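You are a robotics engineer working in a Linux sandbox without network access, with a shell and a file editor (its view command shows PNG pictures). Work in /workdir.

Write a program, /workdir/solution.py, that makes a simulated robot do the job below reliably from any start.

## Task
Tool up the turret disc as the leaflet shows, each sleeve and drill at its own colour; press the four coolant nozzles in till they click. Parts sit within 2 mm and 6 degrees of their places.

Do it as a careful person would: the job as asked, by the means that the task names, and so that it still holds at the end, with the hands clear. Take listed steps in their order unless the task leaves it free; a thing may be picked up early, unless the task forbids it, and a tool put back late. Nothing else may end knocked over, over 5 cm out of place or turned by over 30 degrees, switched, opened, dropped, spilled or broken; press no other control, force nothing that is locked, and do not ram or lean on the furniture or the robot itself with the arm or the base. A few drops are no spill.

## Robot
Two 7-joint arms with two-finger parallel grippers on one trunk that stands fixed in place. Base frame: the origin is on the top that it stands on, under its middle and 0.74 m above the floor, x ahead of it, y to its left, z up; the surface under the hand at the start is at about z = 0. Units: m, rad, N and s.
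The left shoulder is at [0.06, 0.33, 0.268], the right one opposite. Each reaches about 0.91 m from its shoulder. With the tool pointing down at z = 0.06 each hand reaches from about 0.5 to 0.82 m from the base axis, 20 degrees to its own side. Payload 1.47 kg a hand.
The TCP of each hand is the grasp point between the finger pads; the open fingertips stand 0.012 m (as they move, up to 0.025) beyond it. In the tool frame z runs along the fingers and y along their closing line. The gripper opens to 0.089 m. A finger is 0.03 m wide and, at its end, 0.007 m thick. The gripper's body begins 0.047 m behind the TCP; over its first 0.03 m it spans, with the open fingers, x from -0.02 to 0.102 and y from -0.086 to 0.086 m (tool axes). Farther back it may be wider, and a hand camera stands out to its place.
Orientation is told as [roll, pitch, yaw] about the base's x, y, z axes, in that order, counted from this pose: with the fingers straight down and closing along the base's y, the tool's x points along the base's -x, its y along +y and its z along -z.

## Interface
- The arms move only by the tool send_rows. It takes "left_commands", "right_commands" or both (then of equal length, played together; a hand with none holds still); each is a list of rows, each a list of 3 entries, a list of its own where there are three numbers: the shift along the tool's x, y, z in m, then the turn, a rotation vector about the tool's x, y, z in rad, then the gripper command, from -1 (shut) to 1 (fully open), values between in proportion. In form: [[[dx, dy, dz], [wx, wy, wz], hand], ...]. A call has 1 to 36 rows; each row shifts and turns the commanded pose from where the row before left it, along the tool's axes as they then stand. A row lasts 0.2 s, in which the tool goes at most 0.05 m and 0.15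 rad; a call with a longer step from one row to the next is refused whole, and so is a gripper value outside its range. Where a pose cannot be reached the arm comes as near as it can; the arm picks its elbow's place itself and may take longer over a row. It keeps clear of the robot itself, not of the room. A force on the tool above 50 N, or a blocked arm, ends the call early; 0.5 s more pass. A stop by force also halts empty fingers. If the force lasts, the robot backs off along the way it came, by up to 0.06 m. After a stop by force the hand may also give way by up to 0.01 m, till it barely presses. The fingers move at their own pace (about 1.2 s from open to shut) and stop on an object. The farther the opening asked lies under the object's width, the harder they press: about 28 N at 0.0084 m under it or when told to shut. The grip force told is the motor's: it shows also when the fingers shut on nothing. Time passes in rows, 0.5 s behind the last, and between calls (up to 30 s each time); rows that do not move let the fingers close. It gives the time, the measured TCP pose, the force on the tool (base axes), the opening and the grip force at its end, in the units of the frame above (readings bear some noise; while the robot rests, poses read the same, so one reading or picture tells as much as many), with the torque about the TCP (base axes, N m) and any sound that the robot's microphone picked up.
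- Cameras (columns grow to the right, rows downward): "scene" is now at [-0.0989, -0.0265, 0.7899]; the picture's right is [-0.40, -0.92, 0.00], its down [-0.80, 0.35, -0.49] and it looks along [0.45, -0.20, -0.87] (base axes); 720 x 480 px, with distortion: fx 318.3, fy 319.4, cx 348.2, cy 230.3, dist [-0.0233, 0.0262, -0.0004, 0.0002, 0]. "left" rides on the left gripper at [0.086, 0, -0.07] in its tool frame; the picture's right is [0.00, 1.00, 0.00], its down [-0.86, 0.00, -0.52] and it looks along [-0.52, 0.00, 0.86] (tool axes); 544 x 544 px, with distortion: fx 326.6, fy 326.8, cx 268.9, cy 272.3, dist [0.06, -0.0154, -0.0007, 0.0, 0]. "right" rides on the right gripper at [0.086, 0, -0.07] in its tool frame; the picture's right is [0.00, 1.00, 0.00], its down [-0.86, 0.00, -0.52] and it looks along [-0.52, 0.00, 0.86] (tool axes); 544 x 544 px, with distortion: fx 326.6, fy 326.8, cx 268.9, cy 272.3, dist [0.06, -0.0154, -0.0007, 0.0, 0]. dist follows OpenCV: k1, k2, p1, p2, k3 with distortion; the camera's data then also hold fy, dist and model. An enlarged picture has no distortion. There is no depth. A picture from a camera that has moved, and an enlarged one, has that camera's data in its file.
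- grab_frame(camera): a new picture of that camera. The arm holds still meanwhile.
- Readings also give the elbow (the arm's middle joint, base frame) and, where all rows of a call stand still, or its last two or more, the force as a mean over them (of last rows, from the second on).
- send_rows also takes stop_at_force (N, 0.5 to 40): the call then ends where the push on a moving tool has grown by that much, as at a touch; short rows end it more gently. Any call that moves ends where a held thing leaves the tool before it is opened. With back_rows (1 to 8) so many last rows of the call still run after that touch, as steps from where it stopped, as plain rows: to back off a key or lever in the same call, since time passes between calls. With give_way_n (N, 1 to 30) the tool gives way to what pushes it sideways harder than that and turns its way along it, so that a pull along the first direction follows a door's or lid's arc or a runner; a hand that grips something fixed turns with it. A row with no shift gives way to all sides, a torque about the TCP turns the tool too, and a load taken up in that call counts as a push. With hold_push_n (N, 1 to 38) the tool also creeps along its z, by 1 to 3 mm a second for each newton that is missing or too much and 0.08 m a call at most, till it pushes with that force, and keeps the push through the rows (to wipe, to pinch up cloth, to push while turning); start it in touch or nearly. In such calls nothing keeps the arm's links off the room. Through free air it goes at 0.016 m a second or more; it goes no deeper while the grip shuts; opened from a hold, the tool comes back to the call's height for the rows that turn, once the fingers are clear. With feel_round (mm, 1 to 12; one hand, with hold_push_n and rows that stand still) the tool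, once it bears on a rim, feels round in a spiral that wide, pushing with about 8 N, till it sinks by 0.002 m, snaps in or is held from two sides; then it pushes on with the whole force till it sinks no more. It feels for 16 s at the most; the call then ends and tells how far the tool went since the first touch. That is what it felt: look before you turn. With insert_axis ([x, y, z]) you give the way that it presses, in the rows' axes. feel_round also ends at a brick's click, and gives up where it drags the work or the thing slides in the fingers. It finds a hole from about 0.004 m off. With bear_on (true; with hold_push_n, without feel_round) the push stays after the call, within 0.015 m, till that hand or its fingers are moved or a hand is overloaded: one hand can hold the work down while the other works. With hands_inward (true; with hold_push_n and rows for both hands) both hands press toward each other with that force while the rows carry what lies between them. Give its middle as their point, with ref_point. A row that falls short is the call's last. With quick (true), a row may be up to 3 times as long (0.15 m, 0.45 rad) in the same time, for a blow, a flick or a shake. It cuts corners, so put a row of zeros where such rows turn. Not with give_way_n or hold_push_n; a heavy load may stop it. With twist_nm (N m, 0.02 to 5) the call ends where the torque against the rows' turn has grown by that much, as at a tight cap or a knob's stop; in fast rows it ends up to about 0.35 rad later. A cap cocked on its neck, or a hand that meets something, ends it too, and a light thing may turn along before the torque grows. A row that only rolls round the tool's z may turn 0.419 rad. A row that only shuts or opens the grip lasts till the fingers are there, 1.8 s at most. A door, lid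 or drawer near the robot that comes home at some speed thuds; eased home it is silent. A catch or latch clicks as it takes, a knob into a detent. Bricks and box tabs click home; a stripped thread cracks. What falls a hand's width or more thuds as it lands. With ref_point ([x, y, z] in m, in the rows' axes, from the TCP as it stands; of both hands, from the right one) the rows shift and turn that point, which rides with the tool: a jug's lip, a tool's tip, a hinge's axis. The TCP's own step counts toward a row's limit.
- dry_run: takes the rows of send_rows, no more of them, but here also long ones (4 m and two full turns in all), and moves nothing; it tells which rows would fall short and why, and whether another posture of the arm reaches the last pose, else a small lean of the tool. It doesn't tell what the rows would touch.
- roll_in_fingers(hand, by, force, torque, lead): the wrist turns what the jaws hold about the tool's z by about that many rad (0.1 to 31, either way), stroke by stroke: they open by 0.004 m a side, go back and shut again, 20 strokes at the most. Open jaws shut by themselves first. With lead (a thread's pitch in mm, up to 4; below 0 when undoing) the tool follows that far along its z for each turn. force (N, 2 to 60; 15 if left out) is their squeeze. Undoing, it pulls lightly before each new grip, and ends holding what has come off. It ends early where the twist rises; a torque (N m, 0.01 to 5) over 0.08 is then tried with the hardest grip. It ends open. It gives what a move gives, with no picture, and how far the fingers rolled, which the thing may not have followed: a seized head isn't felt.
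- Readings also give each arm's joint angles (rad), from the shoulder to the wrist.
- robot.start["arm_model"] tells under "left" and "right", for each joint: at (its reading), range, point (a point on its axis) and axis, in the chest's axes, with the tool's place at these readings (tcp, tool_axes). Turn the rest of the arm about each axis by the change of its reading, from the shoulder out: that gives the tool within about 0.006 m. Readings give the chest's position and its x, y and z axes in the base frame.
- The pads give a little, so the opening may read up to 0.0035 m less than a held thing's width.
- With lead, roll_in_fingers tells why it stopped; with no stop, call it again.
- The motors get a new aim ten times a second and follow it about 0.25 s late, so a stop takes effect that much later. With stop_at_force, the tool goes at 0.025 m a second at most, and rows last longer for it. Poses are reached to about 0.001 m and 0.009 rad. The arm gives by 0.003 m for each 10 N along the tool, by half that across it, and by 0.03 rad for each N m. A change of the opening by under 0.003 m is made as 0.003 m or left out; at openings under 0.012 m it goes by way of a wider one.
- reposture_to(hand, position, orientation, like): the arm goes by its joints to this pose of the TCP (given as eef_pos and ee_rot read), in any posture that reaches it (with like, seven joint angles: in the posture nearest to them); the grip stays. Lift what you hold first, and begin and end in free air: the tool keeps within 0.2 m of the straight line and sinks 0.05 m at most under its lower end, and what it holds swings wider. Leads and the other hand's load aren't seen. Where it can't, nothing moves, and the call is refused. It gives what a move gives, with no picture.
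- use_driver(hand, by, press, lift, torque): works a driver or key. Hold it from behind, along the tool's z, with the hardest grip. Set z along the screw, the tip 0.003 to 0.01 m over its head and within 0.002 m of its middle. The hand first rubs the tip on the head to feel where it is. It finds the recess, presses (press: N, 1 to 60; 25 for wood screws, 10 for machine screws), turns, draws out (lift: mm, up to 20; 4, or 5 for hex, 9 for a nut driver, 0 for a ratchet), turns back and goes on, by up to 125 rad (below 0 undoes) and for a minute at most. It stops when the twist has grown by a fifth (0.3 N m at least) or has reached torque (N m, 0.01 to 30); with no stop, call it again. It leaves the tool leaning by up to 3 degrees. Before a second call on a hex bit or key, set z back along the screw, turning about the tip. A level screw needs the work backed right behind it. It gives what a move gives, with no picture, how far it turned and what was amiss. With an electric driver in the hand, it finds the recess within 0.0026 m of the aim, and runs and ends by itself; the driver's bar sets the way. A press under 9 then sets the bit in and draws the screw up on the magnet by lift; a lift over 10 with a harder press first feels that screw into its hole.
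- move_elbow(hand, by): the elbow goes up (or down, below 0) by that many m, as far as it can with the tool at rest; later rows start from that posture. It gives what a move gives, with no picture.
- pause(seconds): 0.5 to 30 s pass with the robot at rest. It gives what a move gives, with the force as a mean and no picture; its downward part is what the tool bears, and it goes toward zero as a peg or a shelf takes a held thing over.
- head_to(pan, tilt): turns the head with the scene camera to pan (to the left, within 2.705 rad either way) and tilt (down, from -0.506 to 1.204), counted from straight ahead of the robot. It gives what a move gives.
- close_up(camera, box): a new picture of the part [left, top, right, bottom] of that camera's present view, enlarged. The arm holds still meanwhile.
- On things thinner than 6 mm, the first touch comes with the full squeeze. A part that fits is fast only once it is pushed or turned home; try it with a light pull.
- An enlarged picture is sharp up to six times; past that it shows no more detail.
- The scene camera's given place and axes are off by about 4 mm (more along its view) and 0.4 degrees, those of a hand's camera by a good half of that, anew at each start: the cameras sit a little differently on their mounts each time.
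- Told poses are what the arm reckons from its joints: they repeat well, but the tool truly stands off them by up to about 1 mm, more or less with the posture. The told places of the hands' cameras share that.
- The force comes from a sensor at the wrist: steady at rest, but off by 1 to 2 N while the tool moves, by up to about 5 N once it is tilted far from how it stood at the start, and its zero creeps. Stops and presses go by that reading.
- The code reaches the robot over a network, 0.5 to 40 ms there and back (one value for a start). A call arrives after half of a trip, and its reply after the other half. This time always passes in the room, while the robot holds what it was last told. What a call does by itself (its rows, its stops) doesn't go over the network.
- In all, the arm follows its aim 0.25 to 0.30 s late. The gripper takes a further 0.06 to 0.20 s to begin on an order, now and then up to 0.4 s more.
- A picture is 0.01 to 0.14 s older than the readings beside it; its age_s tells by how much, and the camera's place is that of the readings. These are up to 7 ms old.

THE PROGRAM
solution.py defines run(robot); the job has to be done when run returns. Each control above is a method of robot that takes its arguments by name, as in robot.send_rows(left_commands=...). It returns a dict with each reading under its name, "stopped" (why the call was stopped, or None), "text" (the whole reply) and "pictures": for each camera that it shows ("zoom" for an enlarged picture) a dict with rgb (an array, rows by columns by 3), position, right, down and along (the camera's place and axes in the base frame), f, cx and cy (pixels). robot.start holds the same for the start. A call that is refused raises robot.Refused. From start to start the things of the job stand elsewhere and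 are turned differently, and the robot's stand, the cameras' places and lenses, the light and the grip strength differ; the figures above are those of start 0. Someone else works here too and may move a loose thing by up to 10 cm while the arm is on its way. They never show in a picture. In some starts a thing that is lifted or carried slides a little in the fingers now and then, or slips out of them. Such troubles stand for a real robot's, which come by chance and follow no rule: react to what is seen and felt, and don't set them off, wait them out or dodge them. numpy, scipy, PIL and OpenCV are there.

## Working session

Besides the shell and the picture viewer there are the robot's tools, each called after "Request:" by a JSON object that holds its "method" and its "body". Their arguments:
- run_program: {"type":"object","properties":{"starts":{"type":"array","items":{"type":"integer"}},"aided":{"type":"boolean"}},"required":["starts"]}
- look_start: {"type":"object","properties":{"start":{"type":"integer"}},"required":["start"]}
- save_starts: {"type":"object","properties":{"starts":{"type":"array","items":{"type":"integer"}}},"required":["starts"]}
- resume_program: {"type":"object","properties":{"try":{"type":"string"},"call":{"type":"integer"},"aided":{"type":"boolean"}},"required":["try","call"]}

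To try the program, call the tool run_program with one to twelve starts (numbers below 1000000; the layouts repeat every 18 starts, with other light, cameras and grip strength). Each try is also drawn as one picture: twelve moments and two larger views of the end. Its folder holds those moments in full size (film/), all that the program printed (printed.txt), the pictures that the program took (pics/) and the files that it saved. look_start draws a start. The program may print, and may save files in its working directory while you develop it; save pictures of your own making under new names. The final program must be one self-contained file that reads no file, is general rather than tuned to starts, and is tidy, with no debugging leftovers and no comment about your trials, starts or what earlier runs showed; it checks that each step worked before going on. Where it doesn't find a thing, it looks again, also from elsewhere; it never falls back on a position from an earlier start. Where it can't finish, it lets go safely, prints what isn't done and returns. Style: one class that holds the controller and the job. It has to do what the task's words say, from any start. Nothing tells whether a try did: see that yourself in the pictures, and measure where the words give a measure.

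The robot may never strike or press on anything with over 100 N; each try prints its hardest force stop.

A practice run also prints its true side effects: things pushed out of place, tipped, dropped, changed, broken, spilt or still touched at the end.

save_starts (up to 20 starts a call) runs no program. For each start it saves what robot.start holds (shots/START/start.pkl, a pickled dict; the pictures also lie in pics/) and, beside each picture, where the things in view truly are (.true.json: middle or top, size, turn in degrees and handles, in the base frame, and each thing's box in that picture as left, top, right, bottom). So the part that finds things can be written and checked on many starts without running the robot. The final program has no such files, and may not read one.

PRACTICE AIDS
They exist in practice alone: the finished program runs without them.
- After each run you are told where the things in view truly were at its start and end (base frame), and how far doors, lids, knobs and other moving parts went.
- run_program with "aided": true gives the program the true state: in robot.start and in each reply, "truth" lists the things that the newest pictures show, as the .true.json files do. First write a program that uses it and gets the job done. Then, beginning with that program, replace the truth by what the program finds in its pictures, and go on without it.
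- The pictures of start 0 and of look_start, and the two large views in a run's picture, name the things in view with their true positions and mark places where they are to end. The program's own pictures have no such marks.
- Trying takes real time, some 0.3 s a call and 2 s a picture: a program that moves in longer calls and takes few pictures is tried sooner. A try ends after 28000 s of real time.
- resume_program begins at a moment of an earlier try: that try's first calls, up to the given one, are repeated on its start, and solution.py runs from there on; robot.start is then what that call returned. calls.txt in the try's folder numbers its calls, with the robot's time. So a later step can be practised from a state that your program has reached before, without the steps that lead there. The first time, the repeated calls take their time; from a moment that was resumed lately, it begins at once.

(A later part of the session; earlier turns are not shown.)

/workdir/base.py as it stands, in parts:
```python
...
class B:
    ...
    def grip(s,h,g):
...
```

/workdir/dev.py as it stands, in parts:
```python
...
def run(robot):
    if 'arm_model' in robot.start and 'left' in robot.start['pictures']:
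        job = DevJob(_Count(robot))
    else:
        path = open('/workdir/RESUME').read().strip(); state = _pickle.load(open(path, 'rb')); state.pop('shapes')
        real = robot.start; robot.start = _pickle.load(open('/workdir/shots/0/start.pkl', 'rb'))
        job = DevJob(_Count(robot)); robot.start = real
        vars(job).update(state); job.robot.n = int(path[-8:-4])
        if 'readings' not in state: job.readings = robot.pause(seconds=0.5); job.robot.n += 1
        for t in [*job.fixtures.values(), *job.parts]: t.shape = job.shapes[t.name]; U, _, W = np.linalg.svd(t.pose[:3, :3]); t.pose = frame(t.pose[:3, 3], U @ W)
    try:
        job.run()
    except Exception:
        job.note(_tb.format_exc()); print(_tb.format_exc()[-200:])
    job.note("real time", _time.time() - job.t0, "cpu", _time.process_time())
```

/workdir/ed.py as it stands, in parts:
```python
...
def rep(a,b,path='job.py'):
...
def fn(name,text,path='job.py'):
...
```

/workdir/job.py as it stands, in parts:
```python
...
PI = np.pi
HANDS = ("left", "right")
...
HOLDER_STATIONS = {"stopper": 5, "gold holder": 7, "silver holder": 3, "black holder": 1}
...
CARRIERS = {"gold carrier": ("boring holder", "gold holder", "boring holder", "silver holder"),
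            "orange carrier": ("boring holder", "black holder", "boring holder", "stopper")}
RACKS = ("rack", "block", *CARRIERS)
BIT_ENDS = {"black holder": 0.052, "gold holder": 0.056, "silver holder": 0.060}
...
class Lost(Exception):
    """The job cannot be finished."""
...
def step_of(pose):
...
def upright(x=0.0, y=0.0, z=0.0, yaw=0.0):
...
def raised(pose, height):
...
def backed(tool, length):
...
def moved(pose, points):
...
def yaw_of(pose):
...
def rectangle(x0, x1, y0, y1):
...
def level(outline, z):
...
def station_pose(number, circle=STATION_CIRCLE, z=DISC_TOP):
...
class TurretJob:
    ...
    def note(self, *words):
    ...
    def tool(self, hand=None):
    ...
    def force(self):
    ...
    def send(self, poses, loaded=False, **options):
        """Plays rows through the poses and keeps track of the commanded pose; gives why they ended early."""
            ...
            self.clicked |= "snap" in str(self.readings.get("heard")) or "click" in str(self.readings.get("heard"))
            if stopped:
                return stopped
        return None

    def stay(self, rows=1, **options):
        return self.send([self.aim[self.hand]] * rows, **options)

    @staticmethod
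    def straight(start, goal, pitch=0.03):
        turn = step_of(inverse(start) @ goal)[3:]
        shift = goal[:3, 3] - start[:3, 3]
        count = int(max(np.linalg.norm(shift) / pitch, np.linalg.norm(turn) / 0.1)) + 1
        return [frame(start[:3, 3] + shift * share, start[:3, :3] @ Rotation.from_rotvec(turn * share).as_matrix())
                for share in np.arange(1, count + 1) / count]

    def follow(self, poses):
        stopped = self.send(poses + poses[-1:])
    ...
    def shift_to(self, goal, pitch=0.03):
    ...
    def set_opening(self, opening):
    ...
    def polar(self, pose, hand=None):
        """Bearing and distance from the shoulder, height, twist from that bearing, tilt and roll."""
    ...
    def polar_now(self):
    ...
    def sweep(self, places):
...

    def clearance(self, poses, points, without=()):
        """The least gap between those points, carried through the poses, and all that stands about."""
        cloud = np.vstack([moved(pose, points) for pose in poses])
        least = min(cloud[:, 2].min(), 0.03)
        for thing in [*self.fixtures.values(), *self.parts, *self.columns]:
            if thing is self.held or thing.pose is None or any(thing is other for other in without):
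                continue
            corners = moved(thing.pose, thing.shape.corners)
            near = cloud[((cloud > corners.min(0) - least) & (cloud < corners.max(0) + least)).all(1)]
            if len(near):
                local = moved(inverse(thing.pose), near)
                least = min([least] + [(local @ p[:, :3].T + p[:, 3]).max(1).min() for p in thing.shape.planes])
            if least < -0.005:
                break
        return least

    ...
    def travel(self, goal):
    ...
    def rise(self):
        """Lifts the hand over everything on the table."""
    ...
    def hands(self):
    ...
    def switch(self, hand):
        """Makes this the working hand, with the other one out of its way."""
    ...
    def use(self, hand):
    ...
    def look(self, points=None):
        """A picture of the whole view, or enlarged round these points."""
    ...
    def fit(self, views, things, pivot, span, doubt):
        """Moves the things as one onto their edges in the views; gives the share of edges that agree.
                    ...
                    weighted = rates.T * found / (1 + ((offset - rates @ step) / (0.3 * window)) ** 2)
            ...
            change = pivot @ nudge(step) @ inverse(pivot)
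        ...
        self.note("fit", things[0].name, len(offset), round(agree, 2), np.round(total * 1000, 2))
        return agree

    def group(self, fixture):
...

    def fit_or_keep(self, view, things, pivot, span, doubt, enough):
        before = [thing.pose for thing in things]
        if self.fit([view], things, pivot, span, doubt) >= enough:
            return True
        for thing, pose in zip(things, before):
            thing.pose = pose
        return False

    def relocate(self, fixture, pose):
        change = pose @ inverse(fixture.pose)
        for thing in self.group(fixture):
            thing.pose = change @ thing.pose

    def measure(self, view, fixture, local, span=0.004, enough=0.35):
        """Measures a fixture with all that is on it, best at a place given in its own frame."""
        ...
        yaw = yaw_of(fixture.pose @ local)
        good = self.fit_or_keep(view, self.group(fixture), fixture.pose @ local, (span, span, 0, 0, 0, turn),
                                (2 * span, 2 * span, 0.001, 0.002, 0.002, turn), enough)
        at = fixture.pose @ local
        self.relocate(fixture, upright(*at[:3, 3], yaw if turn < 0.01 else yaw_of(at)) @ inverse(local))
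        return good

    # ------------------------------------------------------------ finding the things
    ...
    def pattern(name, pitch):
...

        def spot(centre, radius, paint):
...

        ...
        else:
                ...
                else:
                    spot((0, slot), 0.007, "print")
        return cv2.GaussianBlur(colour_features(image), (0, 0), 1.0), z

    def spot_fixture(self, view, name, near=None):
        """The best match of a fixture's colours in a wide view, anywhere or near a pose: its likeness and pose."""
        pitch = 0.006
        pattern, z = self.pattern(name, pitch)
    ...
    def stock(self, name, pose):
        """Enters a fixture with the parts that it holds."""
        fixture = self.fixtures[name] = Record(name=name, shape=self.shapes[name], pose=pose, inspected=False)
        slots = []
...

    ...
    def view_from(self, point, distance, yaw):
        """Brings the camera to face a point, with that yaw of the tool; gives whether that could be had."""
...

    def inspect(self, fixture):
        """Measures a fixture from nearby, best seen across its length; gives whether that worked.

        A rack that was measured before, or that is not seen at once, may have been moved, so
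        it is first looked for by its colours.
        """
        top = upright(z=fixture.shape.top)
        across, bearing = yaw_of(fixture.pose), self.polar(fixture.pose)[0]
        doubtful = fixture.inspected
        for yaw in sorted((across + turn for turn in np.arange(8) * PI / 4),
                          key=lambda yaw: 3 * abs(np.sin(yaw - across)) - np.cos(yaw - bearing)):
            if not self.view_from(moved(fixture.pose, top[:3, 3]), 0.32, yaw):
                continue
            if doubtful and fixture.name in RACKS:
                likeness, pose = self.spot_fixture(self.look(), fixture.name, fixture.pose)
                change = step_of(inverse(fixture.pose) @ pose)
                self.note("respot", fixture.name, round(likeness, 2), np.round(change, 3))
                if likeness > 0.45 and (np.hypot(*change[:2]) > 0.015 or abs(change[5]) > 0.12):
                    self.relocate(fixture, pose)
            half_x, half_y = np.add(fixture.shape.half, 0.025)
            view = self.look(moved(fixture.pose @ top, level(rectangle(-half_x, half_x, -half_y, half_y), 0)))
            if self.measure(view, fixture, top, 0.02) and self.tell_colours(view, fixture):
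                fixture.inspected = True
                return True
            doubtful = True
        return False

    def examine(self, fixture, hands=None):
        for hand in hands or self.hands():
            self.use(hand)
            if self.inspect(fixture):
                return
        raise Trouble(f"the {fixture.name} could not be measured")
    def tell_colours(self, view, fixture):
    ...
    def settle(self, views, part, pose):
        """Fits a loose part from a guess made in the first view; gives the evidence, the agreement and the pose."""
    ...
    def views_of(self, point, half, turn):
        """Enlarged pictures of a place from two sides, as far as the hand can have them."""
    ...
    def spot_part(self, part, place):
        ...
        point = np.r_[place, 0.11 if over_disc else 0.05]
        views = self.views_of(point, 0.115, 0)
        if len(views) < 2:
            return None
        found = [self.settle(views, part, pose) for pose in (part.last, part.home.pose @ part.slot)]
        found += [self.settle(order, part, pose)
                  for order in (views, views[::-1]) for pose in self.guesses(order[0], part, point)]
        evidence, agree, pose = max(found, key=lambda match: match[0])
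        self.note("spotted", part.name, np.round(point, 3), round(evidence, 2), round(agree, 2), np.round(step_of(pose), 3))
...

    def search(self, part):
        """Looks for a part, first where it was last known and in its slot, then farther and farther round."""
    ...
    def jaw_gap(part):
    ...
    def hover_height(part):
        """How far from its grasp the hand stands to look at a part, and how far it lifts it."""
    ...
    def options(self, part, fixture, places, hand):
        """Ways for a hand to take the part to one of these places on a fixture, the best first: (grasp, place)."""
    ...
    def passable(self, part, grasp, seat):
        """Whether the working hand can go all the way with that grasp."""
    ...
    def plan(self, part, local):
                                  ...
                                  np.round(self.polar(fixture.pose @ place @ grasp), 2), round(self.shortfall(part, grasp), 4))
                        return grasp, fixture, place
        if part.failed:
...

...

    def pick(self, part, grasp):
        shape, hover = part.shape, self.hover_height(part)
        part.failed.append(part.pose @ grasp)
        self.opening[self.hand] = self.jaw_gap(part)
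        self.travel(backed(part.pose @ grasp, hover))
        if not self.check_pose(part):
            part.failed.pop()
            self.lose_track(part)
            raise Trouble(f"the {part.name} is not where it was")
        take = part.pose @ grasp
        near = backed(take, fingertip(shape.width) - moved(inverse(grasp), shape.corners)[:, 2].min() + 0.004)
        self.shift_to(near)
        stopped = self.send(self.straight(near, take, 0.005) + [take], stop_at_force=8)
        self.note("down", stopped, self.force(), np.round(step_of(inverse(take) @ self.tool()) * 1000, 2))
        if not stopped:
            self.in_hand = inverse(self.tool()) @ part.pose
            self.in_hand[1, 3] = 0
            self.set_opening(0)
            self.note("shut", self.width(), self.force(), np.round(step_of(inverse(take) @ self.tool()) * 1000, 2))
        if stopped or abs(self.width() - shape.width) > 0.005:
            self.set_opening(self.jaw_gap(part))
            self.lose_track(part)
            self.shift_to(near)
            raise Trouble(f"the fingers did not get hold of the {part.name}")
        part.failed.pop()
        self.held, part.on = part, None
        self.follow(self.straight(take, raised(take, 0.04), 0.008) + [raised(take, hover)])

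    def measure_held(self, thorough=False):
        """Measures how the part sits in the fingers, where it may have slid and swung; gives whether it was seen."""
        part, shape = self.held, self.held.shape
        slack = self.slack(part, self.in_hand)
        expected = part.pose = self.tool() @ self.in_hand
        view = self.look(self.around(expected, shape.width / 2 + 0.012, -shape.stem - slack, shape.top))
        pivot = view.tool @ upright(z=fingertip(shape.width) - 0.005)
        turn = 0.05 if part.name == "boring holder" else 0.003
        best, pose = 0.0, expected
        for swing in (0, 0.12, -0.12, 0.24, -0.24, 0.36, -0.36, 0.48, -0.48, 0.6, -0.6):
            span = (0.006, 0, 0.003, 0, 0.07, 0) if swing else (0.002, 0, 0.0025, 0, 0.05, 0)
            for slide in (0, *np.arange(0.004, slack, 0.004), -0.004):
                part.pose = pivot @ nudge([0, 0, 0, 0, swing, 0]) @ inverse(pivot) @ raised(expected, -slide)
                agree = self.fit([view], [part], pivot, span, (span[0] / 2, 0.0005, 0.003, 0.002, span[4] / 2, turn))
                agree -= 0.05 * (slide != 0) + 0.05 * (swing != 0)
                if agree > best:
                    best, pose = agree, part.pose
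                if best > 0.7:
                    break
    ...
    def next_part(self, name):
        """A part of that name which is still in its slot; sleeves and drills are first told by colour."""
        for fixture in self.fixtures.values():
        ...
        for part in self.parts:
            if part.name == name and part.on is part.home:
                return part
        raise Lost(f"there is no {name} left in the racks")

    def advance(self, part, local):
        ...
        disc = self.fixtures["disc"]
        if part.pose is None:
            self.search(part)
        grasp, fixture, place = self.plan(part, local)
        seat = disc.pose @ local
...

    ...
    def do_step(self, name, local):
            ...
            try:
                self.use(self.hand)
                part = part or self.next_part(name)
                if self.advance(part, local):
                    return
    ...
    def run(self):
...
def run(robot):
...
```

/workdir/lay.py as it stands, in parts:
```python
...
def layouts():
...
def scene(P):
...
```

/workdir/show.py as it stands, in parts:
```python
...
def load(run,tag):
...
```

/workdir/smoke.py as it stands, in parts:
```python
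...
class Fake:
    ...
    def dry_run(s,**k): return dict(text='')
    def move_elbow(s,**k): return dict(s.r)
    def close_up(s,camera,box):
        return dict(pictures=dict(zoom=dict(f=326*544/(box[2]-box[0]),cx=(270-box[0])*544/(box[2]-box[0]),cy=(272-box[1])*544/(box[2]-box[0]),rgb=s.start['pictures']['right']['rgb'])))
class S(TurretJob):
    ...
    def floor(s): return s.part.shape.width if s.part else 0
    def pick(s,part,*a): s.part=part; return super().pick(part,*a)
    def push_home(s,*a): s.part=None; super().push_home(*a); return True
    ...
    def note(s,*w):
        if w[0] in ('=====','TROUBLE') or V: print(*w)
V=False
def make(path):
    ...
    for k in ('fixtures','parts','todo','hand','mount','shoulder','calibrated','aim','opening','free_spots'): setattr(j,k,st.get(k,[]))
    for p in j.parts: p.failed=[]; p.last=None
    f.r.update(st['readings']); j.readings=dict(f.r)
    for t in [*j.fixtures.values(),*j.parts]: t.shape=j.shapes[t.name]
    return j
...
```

View /workdir/v/a.png

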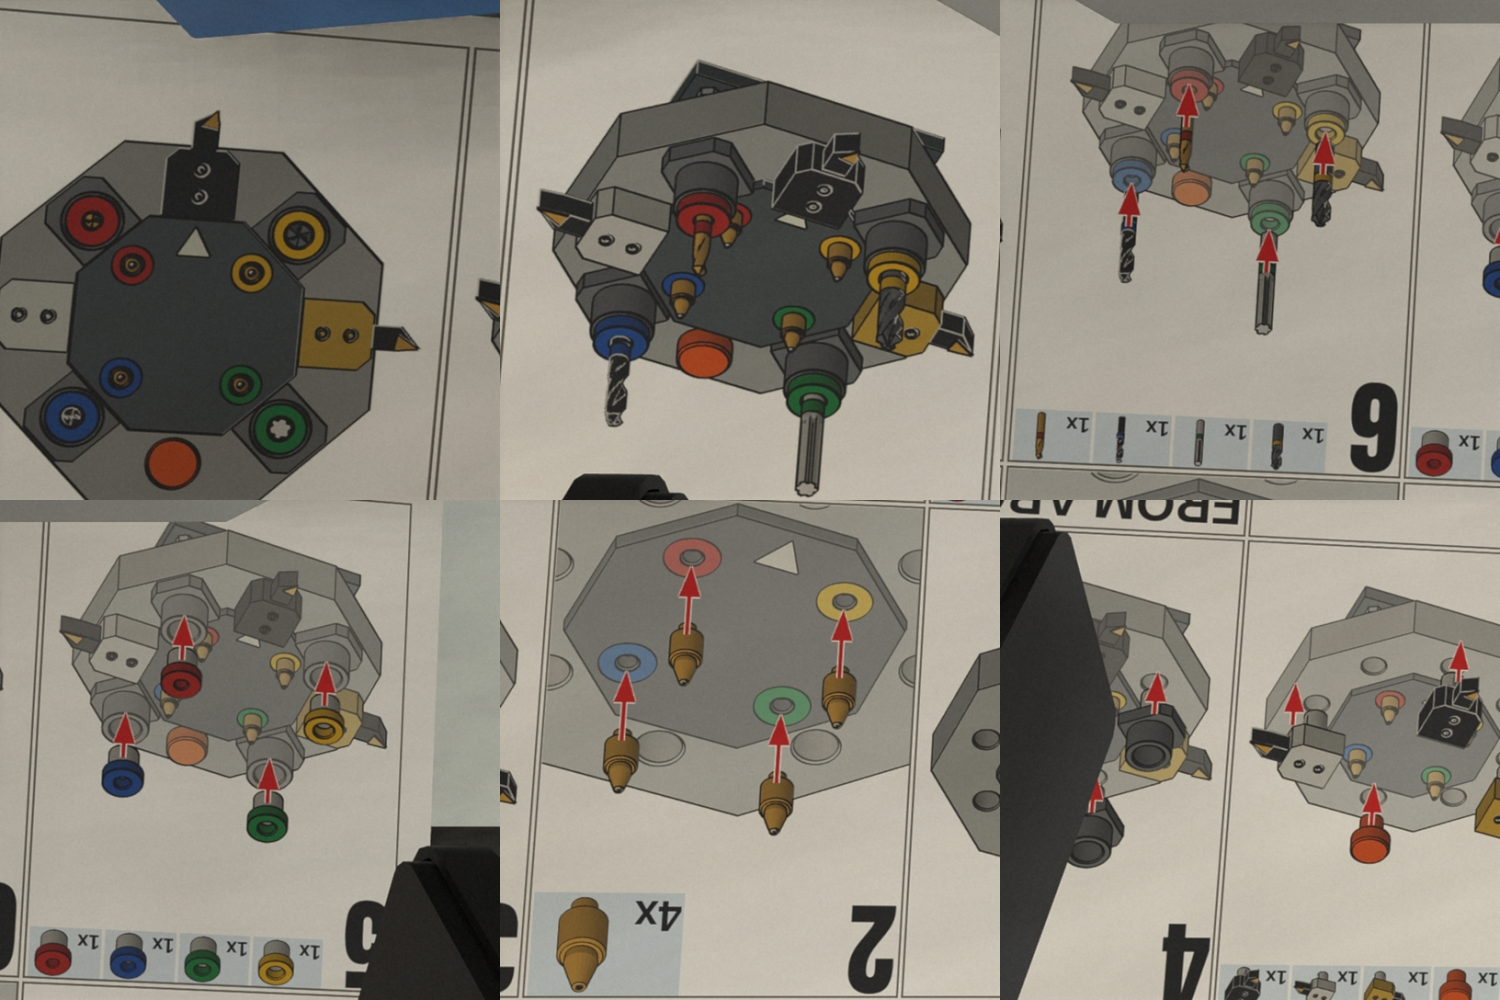

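```bash
cd /workdir && python3 - <<'E'
import re,glob,numpy as np,pickle
np.set_printoptions(suppress=True,linewidth=220,precision=2)
st=pickle.load(open('shots/0/start.pkl','rb'))
print(st['arm_model']['right']['range'])
print(st['arm_model']['right']['point'],st['arm_model']['right']['axis'],st['arm_model']['right']['at'])
for d in sorted(glob.glob('runs/02[67]_*')):
    J=[]
    for l in open(d+'/replies.txt'):
        m=re.search(r'send_rows right.* j (\[.*?\])',l)
        if m: J.append(eval(m.group(1)))
    J=np.array(J); print(d[5:],'min',J.min(0),'max',J.max(0)); print('    j3',J[::len(J)//24,2])
E
```

```text
[[-3.05433, 3.05433], [-2.02458, 2.05949], [-3.05433, 3.05433], [-0.05236, 3.15905], [-3.05433, 3.05433], [-1.65806, 3.10669], [-3.05433, 3.05433]]
[[0.06, -0.33, 0.0], [0.06, -0.33, 0.0], [0.0567, -0.2529, 0.2827], [0.0579, -0.3036, 0.2965], [0.0663, -0.6544, 0.3099], [0.0663, -0.6544, 0.3099], [0.0682, -0.7304, 0.2129]] [[0.0, 0.0, 1.0], [0.9991, 0.0425, 0.0], [-0.0112, 0.263, 0.9647], [0.9997, 0.0241, 0.005], [0.0246, -0.9827, -0.1833], [0.9997, 0.025, 0.0003], [0.0003, 0.0, -1.0]] [-1.52821, -0.26634, -0.0192, 2.02144, -0.00489, 1.38649, 1.5961]
026_start1 min [-2.71 -1.27  0.43  0.85 -1.24  0.6  -2.88] max [0.14 1.2  2.69 2.9  0.96 2.2  2.92]
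    j3 [1.12 1.06 0.93 2.11 2.18 0.87 2.18 0.76 1.81 0.7  1.94 1.99 2.03 2.03 2.5  2.02 1.71 2.22 2.42 2.27 1.58 1.67 2.02 2.12 1.69 1.71]
026_start10 min [-2.57 -1.17 -0.13  1.28 -0.83  0.49 -2.7 ] max [0.53 1.21 2.5  3.06 1.05 1.95 2.5 ]
    j3 [-0.07  0.24  0.56  0.05  0.62  0.56  0.57  0.67  0.57  0.88  1.8   0.83  0.79  0.51  0.88  0.91  0.41  0.82  0.66  0.92  0.84  1.07  1.03  2.02  2.06]
026_start13 min [-1.52 -1.3  -0.74  1.21 -0.67  0.5  -2.68] max [0.76 0.89 1.52 3.07 1.18 1.85 2.46]
    j3 [-0.02  0.3   0.54  0.61  0.14  0.16  0.63  1.05  1.    0.87  1.36 -0.38 -0.74  1.24  0.3  -0.06  0.44  0.02  0.28  0.27  0.79  0.6   1.06  0.82  0.02]
026_start15 min [-2.78 -1.15 -0.33  0.85 -1.26  0.55 -2.69] max [0.55 1.58 2.48 3.05 0.88 1.93 2.53]
    j3 [ 0.2  -0.13  0.32  0.28  0.37  0.29  0.25  0.36  0.76  0.71  0.64  0.95 -0.12  0.61  2.13  2.22  2.01  2.35  2.3   1.59  0.78  0.39  0.58  0.94  0.78]
026_start17 min [-3.   -1.13 -0.41  1.09 -0.69  0.56 -2.68] max [0.59 0.97 2.16 3.09 0.95 1.83 2.64]
    j3 [ 0.03  0.32  1.07  0.88  1.17  1.19  1.27  0.25  0.57  0.89  0.6  -0.41  2.11  0.32  0.65  0.23  0.19  0.43  0.61  0.6   0.53  0.47  0.75  0.82  0.88  0.88]
026_start3 min [-1.8  -1.19 -0.11  1.48 -0.27  0.55 -2.7 ] max [0.6  0.55 1.71 2.9  1.24 1.84 1.9 ]
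    j3 [-0.04 -0.11  0.29  0.32  0.67  0.67  0.56  0.72  0.84  0.72  0.71  0.76  0.73  0.74  0.37  0.9   0.79  0.93  1.47  1.49  1.5   1.52  1.53  1.62  1.38  1.38  1.13]
026_start5 min [-1.4  -1.28 -0.13  1.48 -0.61  0.53 -2.69] max [0.62 0.63 2.09 3.07 1.08 1.8  2.1 ]
    j3 [0.07 0.23 0.62 0.59 0.74 0.32 0.7  0.83 1.06 1.48 1.89 0.98 0.83 0.82 0.41 0.33 0.89 0.45 0.81 0.67 0.98 0.47 0.65 0.7  0.94 0.89]
026_start7 min [-1.19 -1.18 -0.25  1.48 -0.19  0.56 -2.72] max [0.6  0.46 1.78 3.04 1.22 1.8  1.96]
    j3 [-0.05  0.99  0.11  0.52  0.52  0.61  0.63  0.54  0.52  0.61  0.64  0.6   0.97  0.94  0.92  1.36  1.36  0.01 -0.21  0.65  1.78  0.54  0.27 -0.09  0.28]
027_start3 min [-1.28 -1.18 -2.5   0.95 -0.92  0.54 -2.7 ] max [2.88 1.32 1.62 3.13 1.25 1.93 2.44]
    j3 [-0.04  0.28  0.61  0.76  0.65  0.7   0.71  1.49  1.1   1.16 -0.01  0.29 -0.14 -0.75 -2.14 -1.63 -2.03 -1.87 -0.69 -0.9  -0.48 -0.46 -0.31 -0.22 -0.43]
027_start7 min [-1.21 -1.15 -0.38  1.48 -0.36  0.55 -2.71] max [0.6  0.47 1.81 3.04 1.2  1.81 2.23]
    j3 [-0.05  0.26  0.52  0.5   0.54  0.17  0.53  0.63  0.3   0.94  0.89  1.22 -0.03  0.6   1.56  0.58 -0.15  0.39  0.15  0.4   0.07  0.25  0.2   0.45  0.91  0.48]
```

```bash
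cd /workdir && cp job.py job_v5.py && python3 - <<'E'
from ed import *
rep('''    def clearance(self, poses, points, without=()):
        """The least gap between those points, carried through the poses, and all that stands about."""
        cloud = np.vstack([moved(pose, points) for pose in poses])
        least = min(cloud[:, 2].min(), 0.03)
        for thing in [*self.fixtures.values(), *self.parts, *self.columns]:
''','''    def clearance(self, poses, points, without=(), things=None):
        """The least gap between those points, carried through the poses, and these things or all that stands about."""
        cloud = np.vstack([moved(pose, points) for pose in poses])
        least = min(cloud[:, 2].min(), 0.03)
        for thing in things or [*self.fixtures.values(), *self.parts, *self.columns]:
''')
fn('park','''
    def unwind(self):
        """Brings the arm back to its plain posture, elbow over the shoulder, if it has wound far from that."""
        if abs(self.readings[self.hand + "_joint angles"][2]) < 1.5:
            return
        self.rise()
        start, side = self.polar_now(), 1 if self.hand == "right" else -1
        place = np.array([start[0], 0.4, 0.42, np.clip(start[3], 1, 2 * PI - 1), 0, 0])
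        self.follow(self.sweep([start, place]))
        try:
            self.readings = self.robot.reposture_to(
                hand=self.hand, position=self.readings[self.hand + "_eef_pos"],
                orientation=self.readings[self.hand + "_ee_rot"],
                like=[float(side * place[0]), -0.3, 0.0, 1.8, 0.0, 1.6, float(side * (PI - place[3]))])
            self.note("unwound", self.readings[self.hand + "_joint angles"], self.readings["stopped"])
        except self.robot.Refused as refusal:
            self.note("unwind refused", refusal)
            self.readings = self.robot.move_elbow(hand=self.hand, by=0.3)
        self.aim[self.hand] = self.tool()

    def park(self):
        """Takes the hand aside, with the elbow up."""
        self.unwind()
        self.rise()
        start = self.polar_now()
        aside = np.array([1.3 if self.hand == "left" else -1.3, 0.33, 0.38, np.clip(start[3], 1, 2 * PI - 1), 0, 0])
        self.follow(self.sweep([start, aside]))
        self.readings = self.robot.move_elbow(hand=self.hand, by=0.3)
        self.aim[self.hand] = self.tool()
''')
fn('fit_or_keep','''
    def fit_or_keep(self, view, things, pivot, span, doubt, enough):
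        """Gives the agreement of a fit if that is enough; else it leaves the things as they were and gives 0."""
        before = [thing.pose for thing in things]
        agree = self.fit([view], things, pivot, span, doubt)
        if agree >= enough:
            return agree
        for thing, pose in zip(things, before):
            thing.pose = pose
        return 0.0
''')
rep('''        good = self.fit_or_keep(view, self.group(fixture), fixture.pose @ local, (span, span, 0, 0, 0, turn),
                                (2 * span, 2 * span, 0.001, 0.002, 0.002, turn), enough)''','''        agree = self.fit_or_keep(view, self.group(fixture), fixture.pose @ local, (span, span, 0, 0, 0, turn),
                                 (2 * span, 2 * span, 0.001, 0.002, 0.002, turn), 0.35)''')
rep('''        return good
''','''        return agree
''')
rep("def measure(self, view, fixture, local, span=0.004, enough=0.35):","def measure(self, view, fixture, local, span=0.004):")
rep('''    @staticmethod
    def pattern(name, pitch):''','''    def pattern(self, name, pitch):''')
rep('''                    spot((0, slot), 0.007, "print")
''','''                    spot((0, slot), 0.007, "print")
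        for part in self.parts:
            if part.home.name == name and part.on is not part.home:
                spot(part.slot[:2, 3], 0.025, "carrier" if name in CARRIERS else "wood")
                spot(part.slot[:2, 3], part.shape.turned[0][0], "hole")
''')
fn('inspect','''
    def inspect(self, fixture):
        """Measures a fixture from nearby, best seen across its length; gives whether that worked.

        A rack that was measured before, or that is not seen at once, may have been moved, so
        it is also looked for by its colours.
        """
        top = upright(z=fixture.shape.top)
        half_x, half_y = np.add(fixture.shape.half, 0.025)
        corners = level(rectangle(-half_x, half_x, -half_y, half_y), fixture.shape.top)
        across, bearing = yaw_of(fixture.pose), self.polar(fixture.pose)[0]
        doubtful = fixture.inspected
        for yaw in sorted((across + turn for turn in np.arange(8) * PI / 4),
                          key=lambda yaw: 3 * abs(np.sin(yaw - across)) - np.cos(yaw - bearing)):
            if not self.view_from(moved(fixture.pose, top[:3, 3]), 0.32, yaw):
                continue
            guesses, found = [fixture.pose], []
            if doubtful and fixture.name in RACKS:
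                guesses.append(self.spot_fixture(self.look(), fixture.name, fixture.pose)[1])
                self.note("respot", fixture.name, np.round(step_of(inverse(guesses[0]) @ guesses[1]), 3))
            for guess in guesses:
                self.relocate(fixture, guess)
                view = self.look(moved(guess, corners))
                found.append((self.measure(view, fixture, top, 0.02), fixture.pose, view))
            agree, pose, view = max(found, key=lambda match: match[0])
            self.relocate(fixture, pose if agree else guesses[0])
            if agree and self.tell_colours(view, fixture):
                fixture.inspected = True
                return True
            doubtful = True
        return False
''')
rep('''        found += [self.settle(order, part, pose)
                  for order in (views, views[::-1]) for pose in self.guesses(order[0], part, point)]
''','''        if not any(evidence > 0.2 and agree > 0.78 for evidence, agree, _ in found):
            found += [self.settle(order, part, pose)
                      for order in (views, views[::-1]) for pose in self.guesses(order[0], part, point)]
''')
rep('''        views = self.views_of(point, 0.115, 0)
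''','''        self.unwind()
        views = self.views_of(point, 0.115, 0)
''')
rep('''    def pick(self, part, grasp):
        shape, hover = part.shape, self.hover_height(part)
        part.failed.append(part.pose @ grasp)
        self.opening[self.hand] = self.jaw_gap(part)
        self.travel(backed(part.pose @ grasp, hover))
''','''    def grip(self, part, grasp):
        """Shuts the fingers on a part where it is; gives the tool's pose there."""
        shape = part.shape
        part.failed.append(part.pose @ grasp)
        self.opening[self.hand] = self.jaw_gap(part)
        self.travel(backed(part.pose @ grasp, self.hover_height(part)))
''')
rep('''        part.failed.pop()
        self.held, part.on = part, None
        self.follow(self.straight(take, raised(take, 0.04), 0.008) + [raised(take, hover)])
''','''        part.failed.pop()
        return take

    def pick(self, part, grasp):
        take = self.grip(part, grasp)
        self.held, part.on = part, None
        self.follow(self.straight(take, raised(take, 0.04), 0.008) + [raised(take, self.hover_height(part))])

    def headroom(self, part, shift=np.eye(4)):
        """The gap between a part's way up from its slot and the disc with the bits that are to stand out from it."""
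        disc = self.fixtures["disc"]
        things = [disc] + [Record(shape=self.shapes[name], pose=disc.pose @ station_pose(HOLDER_STATIONS[name]))
                           for name in BIT_ENDS if name != part.name]
        way = [raised(shift @ part.pose, height) for height in np.arange(0.02, 0.08, 0.005)]
        return self.clearance(way, part.shape.points[part.shape.points[:, 2] >= 0], things=things)

    def draw_aside(self, part):
        """Draws a rack a little way from the disc by one of its parts, so that this part can come out."""
        rack = part.home
        outward = np.arctan2(*(part.pose - self.fixtures["disc"].pose)[1::-1, 3])
        shifts = [upright(length * np.cos(outward + turn), length * np.sin(outward + turn))
                  for length in np.arange(0.006, 0.035, 0.004) for turn in (0, 0.5, -0.5, 1, -1)]

        def merit(shift):
            room = self.clearance([shift @ rack.pose], rack.shape.edges[:, :3], self.group(rack))
            return 3 * min(self.headroom(part, shift), 0.007) + min(room, 0.003) - 0.1 * np.linalg.norm(shift[:2, 3])

        shift = max(shifts, key=merit)
        self.note("draw aside", part.name, rack.name, self.headroom(part), shift[:2, 3], self.headroom(part, shift))
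        for hand in self.hands():
            for grasp, place in self.options(part, self.table, [shift @ part.pose], hand):
                self.use(hand)
                if self.passable(part, grasp, place):
                    take = self.grip(part, grasp)
                    stopped = self.send(self.straight(take, shift @ take, 0.002) + [shift @ take], stop_at_force=30)
                    self.note("drawn", stopped, self.force(), np.round((self.tool() - take)[:3, 3], 4))
                    self.relocate(rack, upright(*(self.tool() - take)[:2, 3]) @ rack.pose)
                    self.set_opening(self.jaw_gap(part))
                    self.shift_to(raised(self.aim[self.hand], self.hover_height(part)), 0.01)
                    self.examine(rack)
                    return

    def make_room(self):
        """Sees to it that no part is caught in its rack under the bit of a holder on the disc."""
        for part in self.parts:
            if part.on is part.home and not part.home.inspected and self.headroom(part) < 0.015:
                self.examine(part.home)
            if part.on is part.home and part.home.draws < 3 and self.headroom(part) < 0.002:
                part.home.draws += 1
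                self.draw_aside(part)
''')
rep("pose=pose, inspected=False)","pose=pose, inspected=False, draws=0)")
rep('''                self.use(self.hand)
                part = part or self.next_part(name)
''','''                if not self.held:
                    self.unwind()
                    self.use(self.hand)
                    self.make_room()
                part = part or self.next_part(name)
''')
rep("    for p in j.parts: p.failed=[]; p.last=None\n","    for p in j.parts: p.failed=[]; p.last=None\n    for p in j.fixtures.values(): p.draws=0\n",'smoke.py')
rep("    def move_elbow(s,**k): return dict(s.r)\n","    def move_elbow(s,**k): return dict(s.r)\n    def reposture_to(s,**k): return dict(s.r)\n",'smoke.py')
rep("('=====','TROUBLE')","('=====','TROUBLE','draw aside','drawn')",'smoke.py')
rep("        if 'readings' not in state:","        for t in job.fixtures.values(): t.draws = getattr(t, 'draws', 0)\n        for t in job.parts: t.failed = getattr(t, 'failed', []); t.last = getattr(t, 'last', None)\n        if 'readings' not in state:",'dev.py')
rep("state.pop('shapes')","state.pop('shapes'); state.pop('columns', 0)",'dev.py')
E
./build && python3 smoke.py 027_start3 | head -12;  python3 smoke.py 026_start1 | grep -v ===;  python3 smoke.py 021_start8 | grep -v ===
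```

```text
draw aside boring holder gold carrier -0.0072000000000000145 [0.0018011  0.01790966] 0.009837140551960742
Trying again, as the fingers did not get hold of the boring holder.
TROUBLE the fingers did not get hold of the boring holder
===== nozzle right to disc [-0.73  0.4   0.05  5.12  0.    0.  ] [0.29 0.26 0.1  5.21 0.   0.  ] 0
===== nozzle right to disc [-0.68  0.45  0.05  5.07  0.    0.  ] [0.54 0.29 0.1  4.96 0.   0.  ] 0
===== nozzle right to disc [-0.64  0.51  0.05  5.04  0.    0.  ] [0.22 0.34 0.1  5.27 0.   0.  ] 0
===== nozzle right to disc [-0.61  0.56  0.05  5.    0.    0.  ] [0.43 0.36 0.1  5.07 0.   0.  ] 0
===== stopper right to disc [-0.21  0.29  0.07  3.56  0.    0.  ] [0.29 0.4  0.1  2.86 0.   0.  ] 0
===== gold holder right to disc [0.64 0.46 0.07 4.08 0.   0.  ] [0.61 0.35 0.1  4.1  0.   0.  ] 0
===== silver holder right to disc [ 0.86  0.37  0.07  3.86 -0.4   0.  ] [ 0.04  0.29  0.1   1.53 -0.4   0.  ] 0
===== black holder right to disc [-0.5   0.19  0.07  2.28 -0.1   0.  ] [ 0.52  0.22  0.1   5.76 -0.1   0.  ] 0
===== boring holder right to disc [0.56 0.51 0.08 1.01 0.   0.  ] [0.21 0.23 0.11 3.72 0.   0.  ] 0
draw aside black holder orange carrier 0.001552282248790596 [-0.00247714 -0.00546478] 0.007160771794645868
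draw aside boring holder orange carrier -0.003608592597458179 [ 0.01134561 -0.00820226] 0.0075907041944967
Trying again, as the fingers did not get hold of the boring holder.
TROUBLE the fingers did not get hold of the boring holder
draw aside black holder orange carrier 0.0015522822487906238 [-0.00247714 -0.00546478] 0.007160771794645896
Stopped, as neither hand can move the black holder. Not done: black holder, boring holder, boring holder, boring holder, boring holder, red sleeve, yellow sleeve, blue sleeve, green sleeve, red drill, yellow drill, blue drill, green drill.
calls 82
draw aside boring holder gold carrier -0.002930508798319402 [-0.00222944  0.01382134] 0.010134999556633474
Trying again, as the fingers did not get hold of the boring holder.
TROUBLE the fingers did not get hold of the boring holder
Stopped, as there is no boring holder left in the racks. Not done: boring holder, red sleeve, yellow sleeve, blue sleeve, green sleeve, red drill, yellow drill, blue drill, green drill.
calls 133
```

```bash
cd /workdir && python3 - <<'E'
from ed import *
rep("    def pick(s,part,*a): s.part=part; return super().pick(part,*a)","    def grip(s,part,*a): s.part=part; return super().grip(part,*a)",'smoke.py')
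rep('''        """A part of that name which is still in its slot; sleeves and drills are first told by colour."""''','''        """A part of that name which is not yet on the disc; sleeves and drills are first told by colour."""''')
rep('''            if part.name == name and part.on is part.home:
                return part
        raise Lost(f"there is no {name} left in the racks")''','''            if part.name == name and part.on is not self.fixtures["disc"]:
                return part
        raise Lost(f"there is no {name} left")''')
rep('''        if part.pose is None:
            self.search(part)
        grasp, fixture, place''','''        grasp, fixture, place''')
rep('''                    self.use(self.hand)
                    self.make_room()
''','''                    self.use(self.hand)
                    for lost in [other for other in self.parts if other.pose is None]:
                        self.search(lost)
                    self.make_room()
''')
E
cat > all18.py <<'E'
from lay import *
import time
np.set_printoptions(suppress=True,linewidth=200,precision=3)
S.note=lambda s,*w: print('    ',*w) if w[0] in ('TROUBLE','draw aside') or w[0]=='=====' and (w[2]=='left' or w[4]!='disc' or abs(w[5][4])>0.25) else None
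L=layouts()
for n in map(int,sys.argv[2:]) if sys.argv[2:] else sorted(L):
    q,P,d=L[n]; rng=np.random.default_rng(n); s=float(sys.argv[1])
    P={k:p@upright(*rng.normal(0,s,2),0,rng.normal(0,3*s)) if k in RACKS else p for k,p in P.items()}
    j=scene(P); j.calibrated=set(HANDS); print(n,flush=True)
    for f in j.fixtures.values(): f.inspected=True
    j.hand='left'; j.switch('right'); j.run()
E
python3 all18.py 0
```

```text
0
     draw aside boring holder gold carrier -0.00018068260992217672 [0.001 0.01 ] 0.009300388824777621
1
     draw aside boring holder orange carrier -0.0026333650822277233 [ 0.008 -0.006] 0.007274944813933759
2
     ===== boring holder right to disc [-0.13  0.14  0.08  0.72  0.4   0.  ] [0.15 0.36 0.11 1.68 0.4  0.  ] 0
3
     draw aside boring holder gold carrier -0.005300744283756299 [0.001 0.014] 0.00829889106766802
4
5
6
7
8
     draw aside boring holder gold carrier 0.00028066070188088356 [-0.002  0.01 ] 0.008642300815705987
9
10
     draw aside boring holder gold carrier -0.0024021844989319877 [-0.001  0.01 ] 0.007379590429770329
11
12
13
14
15
16
17
```

```bash
cd /workdir && ./build && timeout 550 python3 all18.py 0.004 2>&1 | tail -50
```

```text
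0
     draw aside boring holder orange carrier -0.0013347950945059028 [ 0.001 -0.01 ] 0.007626336693935254
1
     draw aside boring holder orange carrier -0.001510791723316307 [ 0.008 -0.006] 0.00839801041831667
2
     ===== boring holder right to disc [-0.12  0.14  0.08  0.71  0.4   0.  ] [0.15 0.36 0.11 1.68 0.4  0.  ] 0
3
     draw aside boring holder gold carrier -0.008005129710265893 [0.002 0.022] 0.008463672105298158
4
5
6
7
8
9
10
     draw aside boring holder gold carrier 0.000842983117169939 [-0.001  0.01 ] 0.010773034949585904
11
12
13
14
     draw aside black holder orange carrier -0.00025015620184531094 [-0.   -0.01] 0.008268766114452764
     draw aside black holder orange carrier -0.00025015620184525543 [-0.   -0.01] 0.008268766114452819
     draw aside black holder orange carrier -0.0002501562018454775 [-0.   -0.01] 0.008268766114452764
15
16
17
     draw aside boring holder gold carrier 0.0017044024111958003 [0.    0.006] 0.007489688776166077
```

Request:
{"method": "run_program", "body": {"starts": [3,10,1]}}

```text
start 3: the program ran to its end; ended at 753 s after 548 calls; force stops 0; side effects: none; picture: runs/028_start3/film.png
truly, at the start (base frame, m): black roughing holder middle [0.224, -0.438, 0.035], turned -79.0 degrees; gold threading holder middle [0.425, -0.042, 0.035], turned 88.0 degrees; orange blanking stopper middle [0.343, -0.399, 0.036], turned -79.0 degrees; boring holder middle [0.362, -0.055, 0.041], turned 88.0 degrees; boring holder middle [0.486, -0.059, 0.041], turned 88.0 degrees; boring holder middle [0.16, -0.437, 0.041], turned -79.0 degrees; boring holder middle [0.282, -0.413, 0.041], turned -79.0 degrees; green reducing sleeve middle [0.425, -0.568, 0.023], turned -107.0 degrees; machine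 reamer middle [0.37, 0.164, 0.063], turned -123.0 degrees; red reducing sleeve middle [0.479, -0.585, 0.023], turned -107.0 degrees; spotting drill middle [0.417, 0.134, 0.049], turned -123.0 degrees; yellow reducing sleeve middle [0.532, -0.601, 0.023], turned -107.0 degrees; core drill middle [0.464, 0.103, 0.054], turned -123.0 degrees; blue reducing sleeve middle [0.372, -0.551, 0.023], turned -107.0 degrees; stub drill middle [0.511, 0.072, 0.059], turned -123.0 degrees; coolant nozzle middle [0.357, -0.599, 0.038], turned -107.0 degrees
truly, at the end (base frame, m): black roughing holder middle [0.242, -0.22, 0.065], turned -180.0 degrees; silver finishing holder middle [0.35, -0.332, 0.065], turned -90.0 degrees; gold threading holder middle [0.35, -0.11, 0.065], turned 90.0 degrees; orange blanking stopper middle [0.442, -0.22, 0.066], turned -90.0 degrees; boring holder middle [0.283, -0.153, 0.071], turned 135.0 degrees; boring holder middle [0.283, -0.287, 0.071], turned -135.0 degrees; boring holder middle [0.417, -0.287, 0.071], turned -45.0 degrees; boring holder middle [0.417, -0.153, 0.071], turned 45.0 degrees; green reducing sleeve middle [0.415, -0.155, 0.101], turned -44.0 degrees; machine reamer middle [0.415, -0.155, 0.137], turned -165.0 degrees; red reducing sleeve middle [0.285, -0.285, 0.101], turned -75.0 degrees; spotting drill middle [0.285, -0.285, 0.123], turned -165.0 degrees; core drill middle [0.286, -0.155, 0.128], turned -135.0 degrees; blue reducing sleeve middle [0.415, -0.286, 0.101], turned -75.0 degrees; stub drill middle [0.415, -0.286, 0.133], turned -165.0 degrees; coolant nozzle middle [0.387, -0.257, 0.088], turned -45.0 degrees

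start 10: the program ran to its end; ended at 764 s after 552 calls; force stops 0; side effects: none; picture: runs/028_start10/film.png
truly, at the start (base frame, m): black roughing holder middle [0.321, -0.432, 0.035], turned -76.0 degrees; gold threading holder middle [0.404, -0.037, 0.035], turned 88.0 degrees; orange blanking stopper middle [0.437, -0.386, 0.036], turned -76.0 degrees; boring holder middle [0.341, -0.05, 0.041], turned 88.0 degrees; boring holder middle [0.465, -0.054, 0.041], turned 88.0 degrees; boring holder middle [0.257, -0.435, 0.041], turned -76.0 degrees; boring holder middle [0.377, -0.405, 0.041], turned -76.0 degrees; green reducing sleeve middle [0.308, -0.594, 0.023], turned -109.0 degrees; machine reamer middle [0.375, 0.078, 0.063], turned -89.0 degrees; red reducing sleeve middle [0.361, -0.613, 0.023], turned -109.0 degrees; spotting drill middle [0.431, 0.08, 0.049], turned -89.0 degrees; yellow reducing sleeve middle [0.414, -0.631, 0.023], turned -109.0 degrees; core drill middle [0.487, 0.081, 0.054], turned -89.0 degrees; blue reducing sleeve middle [0.256, -0.576, 0.023], turned -109.0 degrees; stub drill middle [0.543, 0.082, 0.059], turned -89.0 degrees; coolant nozzle middle [0.239, -0.623, 0.038], turned -109.0 degrees
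truly, at the end (base frame, m): black roughing holder middle [0.242, -0.22, 0.065], turned -180.0 degrees; silver finishing holder middle [0.35, -0.332, 0.065], turned -90.0 degrees; gold threading holder middle [0.35, -0.11, 0.065], turned 90.0 degrees; orange blanking stopper middle [0.442, -0.22, 0.066], turned -90.0 degrees; boring holder middle [0.283, -0.153, 0.071], turned 135.0 degrees; boring holder middle [0.283, -0.287, 0.071], turned -135.0 degrees; boring holder middle [0.417, -0.287, 0.071], turned -45.0 degrees; boring holder middle [0.417, -0.153, 0.071], turned 45.0 degrees; green reducing sleeve middle [0.415, -0.155, 0.101], turned -45.0 degrees; machine reamer middle [0.415, -0.155, 0.137], turned -105.0 degrees; red reducing sleeve middle [0.285, -0.284, 0.101], turned -68.0 degrees; spotting drill middle [0.285, -0.285, 0.123], turned -135.0 degrees; yellow reducing sleeve middle [0.286, -0.155, 0.101], turned -45.0 degrees; core drill middle [0.286, -0.155, 0.128], turned -105.0 degrees; blue reducing sleeve middle [0.415, -0.285, 0.101], turned -45.0 degrees; stub drill middle [0.416, -0.285, 0.133], turned -140.0 degrees
DROP red sleeve [0.    0.    0.086]
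Trying again, as the red sleeve slipped out of the fingers.

start 1: the program ran to its end; ended at 819 s after 661 calls; force stops 0; side effects: none; picture: runs/028_start1/film.png
truly, at the start (base frame, m): black roughing holder middle [0.435, -0.278, 0.035], turned -47.0 degrees; gold threading holder middle [0.248, 0.052, 0.035], turned 122.0 degrees; orange blanking stopper middle [0.515, -0.182, 0.036], turned -47.0 degrees; boring holder middle [0.203, 0.007, 0.041], turned 122.0 degrees; boring holder middle [0.308, 0.073, 0.041], turned 122.0 degrees; boring holder middle [0.381, -0.311, 0.041], turned -47.0 degrees; boring holder middle [0.472, -0.227, 0.041], turned -47.0 degrees; green reducing sleeve middle [0.646, -0.304, 0.023], turned -36.0 degrees; machine reamer middle [0.02, 0.114, 0.063], turned -47.0 degrees; red reducing sleeve middle [0.679, -0.259, 0.023], turned -36.0 degrees; yellow reducing sleeve middle [0.712, -0.214, 0.023], turned -36.0 degrees; core drill middle [0.103, 0.19, 0.054], turned -47.0 degrees; blue reducing sleeve middle [0.613, -0.349, 0.023], turned -36.0 degrees; stub drill middle [0.144, 0.228, 0.059], turned -47.0 degrees; coolant nozzle middle [0.653, -0.379, 0.038], turned -36.0 degrees; coolant nozzle middle [0.686, -0.334, 0.038], turned -36.0 degrees
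truly, at the end (base frame, m): black roughing holder middle [0.256, -0.196, 0.065], turned -135.0 degrees; silver finishing holder middle [0.412, -0.199, 0.065], turned -45.0 degrees; gold threading holder middle [0.255, -0.042, 0.065], turned 135.0 degrees; orange blanking stopper middle [0.397, -0.055, 0.066], turned -45.0 degrees; boring holder middle [0.237, -0.12, 0.071], turned 179.0 degrees; boring holder middle [0.333, -0.215, 0.071], turned -90.0 degrees; boring holder middle [0.428, -0.12, 0.071], turned 0.0 degrees; boring holder middle [0.332, -0.025, 0.071], turned 90.0 degrees; green reducing sleeve middle [0.333, -0.028, 0.101], turned 8.0 degrees; machine reamer middle [0.333, -0.028, 0.137], turned 1.0 degrees; red reducing sleeve middle [0.333, -0.212, 0.101], turned -27.0 degrees; yellow reducing sleeve middle [0.24, -0.12, 0.101], turned -6.0 degrees; core drill middle [0.24, -0.119, 0.128], turned -30.0 degrees; blue reducing sleeve middle [0.425, -0.121, 0.101], turned 0.0 degrees; coolant nozzle middle [0.332, -0.173, 0.088], turned 3.0 degrees; coolant nozzle middle [0.279, -0.12, 0.088], turned 1.0 degrees
```

```bash
cd /workdir; cp job.py job_v6.py; for s in 3 10 1; do echo == $s; grep -h "draw\|unw\|TROUBLE\|respot\|free\|spotted\|confirmed\|real time" runs/028_start$s/log.txt | cut -c1-190; done; grep -A8 "draw aside" runs/028_start3/log.txt | cut -c1-170
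```

```text
== 3
[59s c27 v10] free [[0.11, -0.18, 0.0], [0.47, -0.46, 0.0], [0.11, 0.1, 0.0], [0.23, -0.62, 0.0], [0.11, -0.66, 0.0], [0.35, -0.74, 0.0], [0.23, -0.74, 0.0]]
[116s c61 v20] draw aside boring holder gold carrier -0.0056585044153054445 [0.00104533 0.01396092] 0.00794900807552628
[129s c69 v21] drawn None [ 0.2 -6.1  0.9] [ 0.0005  0.0106 -0.0001]
[137s c74 v22] respot gold carrier [-0.002  0.002 -0.     0.    -0.    -0.105]
[753s c548 v109] real time 962.0752265453339 cpu 55.104142573
== 10
[27s c14 v4] free [[0.16, -0.13, 0.0], [0.04, -0.17, 0.0], [0.16, 0.07, 0.0], [0.52, -0.53, 0.0], [0.24, 0.15, 0.0], [0.08, 0.15, 0.0], [0.56, 0.27, 0.0], [0.28, -0.77, 0.0]]
[78s c46 v14] draw aside boring holder gold carrier -0.001637430913998171 [-0.00052242  0.00998634] 0.00808952624686269
[89s c54 v15] drawn None [-1.  -8.6  1.8] [0.0002 0.0065 0.0002]
[97s c59 v16] respot gold carrier [-0.002  0.002  0.     0.     0.    -0.   ]
[459s c352 v70] TROUBLE the red sleeve slipped out of the fingers
[465s c356 v71] respot rack [-0.002  0.002 -0.     0.    -0.    -0.   ]
[478s c364 v75] spotted red sleeve [ 0.361 -0.613  0.05 ] 0.3 0.74 [ 0.361 -0.612  0.028 -0.017  0.014 -2.688]
[519s c370 v77] confirmed 0.41 0.89 [ 0.361 -0.612  0.028  0.004 -0.001 -2.688] 1.0
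[698s c504 v103] unwound [0.621, -0.223, 0.037, 1.723, 0.003, 1.637, 0.922] None
[764s c552 v112] real time 969.0402612686157 cpu 87.207699842
== 1
[66s c27 v10] free [[0.11, -0.16, 0.0], [0.49, -0.41, 0.0], [0.37, -0.46, 0.0], [-0.06, -0.15, 0.0], [0.29, -0.54, 0.0], [0.48, -0.52, 0.0], [0.4, -0.6, 0.0], [0.51, -0.67, 0.0]]
[122s c62 v21] draw aside boring holder orange carrier -0.0019974499765527676 [ 0.00797868 -0.00602832] 0.007905849458760772
[135s c70 v22] drawn None [-4.9  3.2  0.5] [ 0.0052 -0.004  -0.0006]
[143s c75 v23] respot orange carrier [-0.014 -0.003 -0.    -0.     0.    -0.105]
[819s c661 v120] real time 1119.9398357868195 cpu 71.517987018
[116s c61 v20] draw aside boring holder gold carrier -0.0056585044153054445 [0.00104533 0.01396092] 0.00794900807552628
[122s c65 v21] fit gold carrier 792 0.78 [ 0.24  0.47  0.27  1.13 -0.19 -1.77]
[122s c65 v21] fit boring holder 405 0.89 [ 0.01 -0.03  0.    0.01 -0.    7.82]
[125s c67 v21] down None [-0.1  0.3 -0.2] [ 0.49  0.26 -0.18 -0.    2.01 -2.14]
[127s c68 v21] shut 0.0389 [0.  0.8 0. ] [ 0.48  0.16 -0.28  2.    2.   -2.14]
[129s c69 v21] drawn None [ 0.2 -6.1  0.9] [ 0.0005  0.0106 -0.0001]
[137s c74 v22] respot gold carrier [-0.002  0.002 -0.     0.    -0.    -0.105]
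[137s c75 v23] fit gold carrier 1746 0.77 [ -2.43   0.41  -0.15   1.84   1.4  -43.13]
[137s c76 v24] fit gold carrier 1745 0.76 [-0.56 -1.85  0.09  1.45  1.79 61.12]
```

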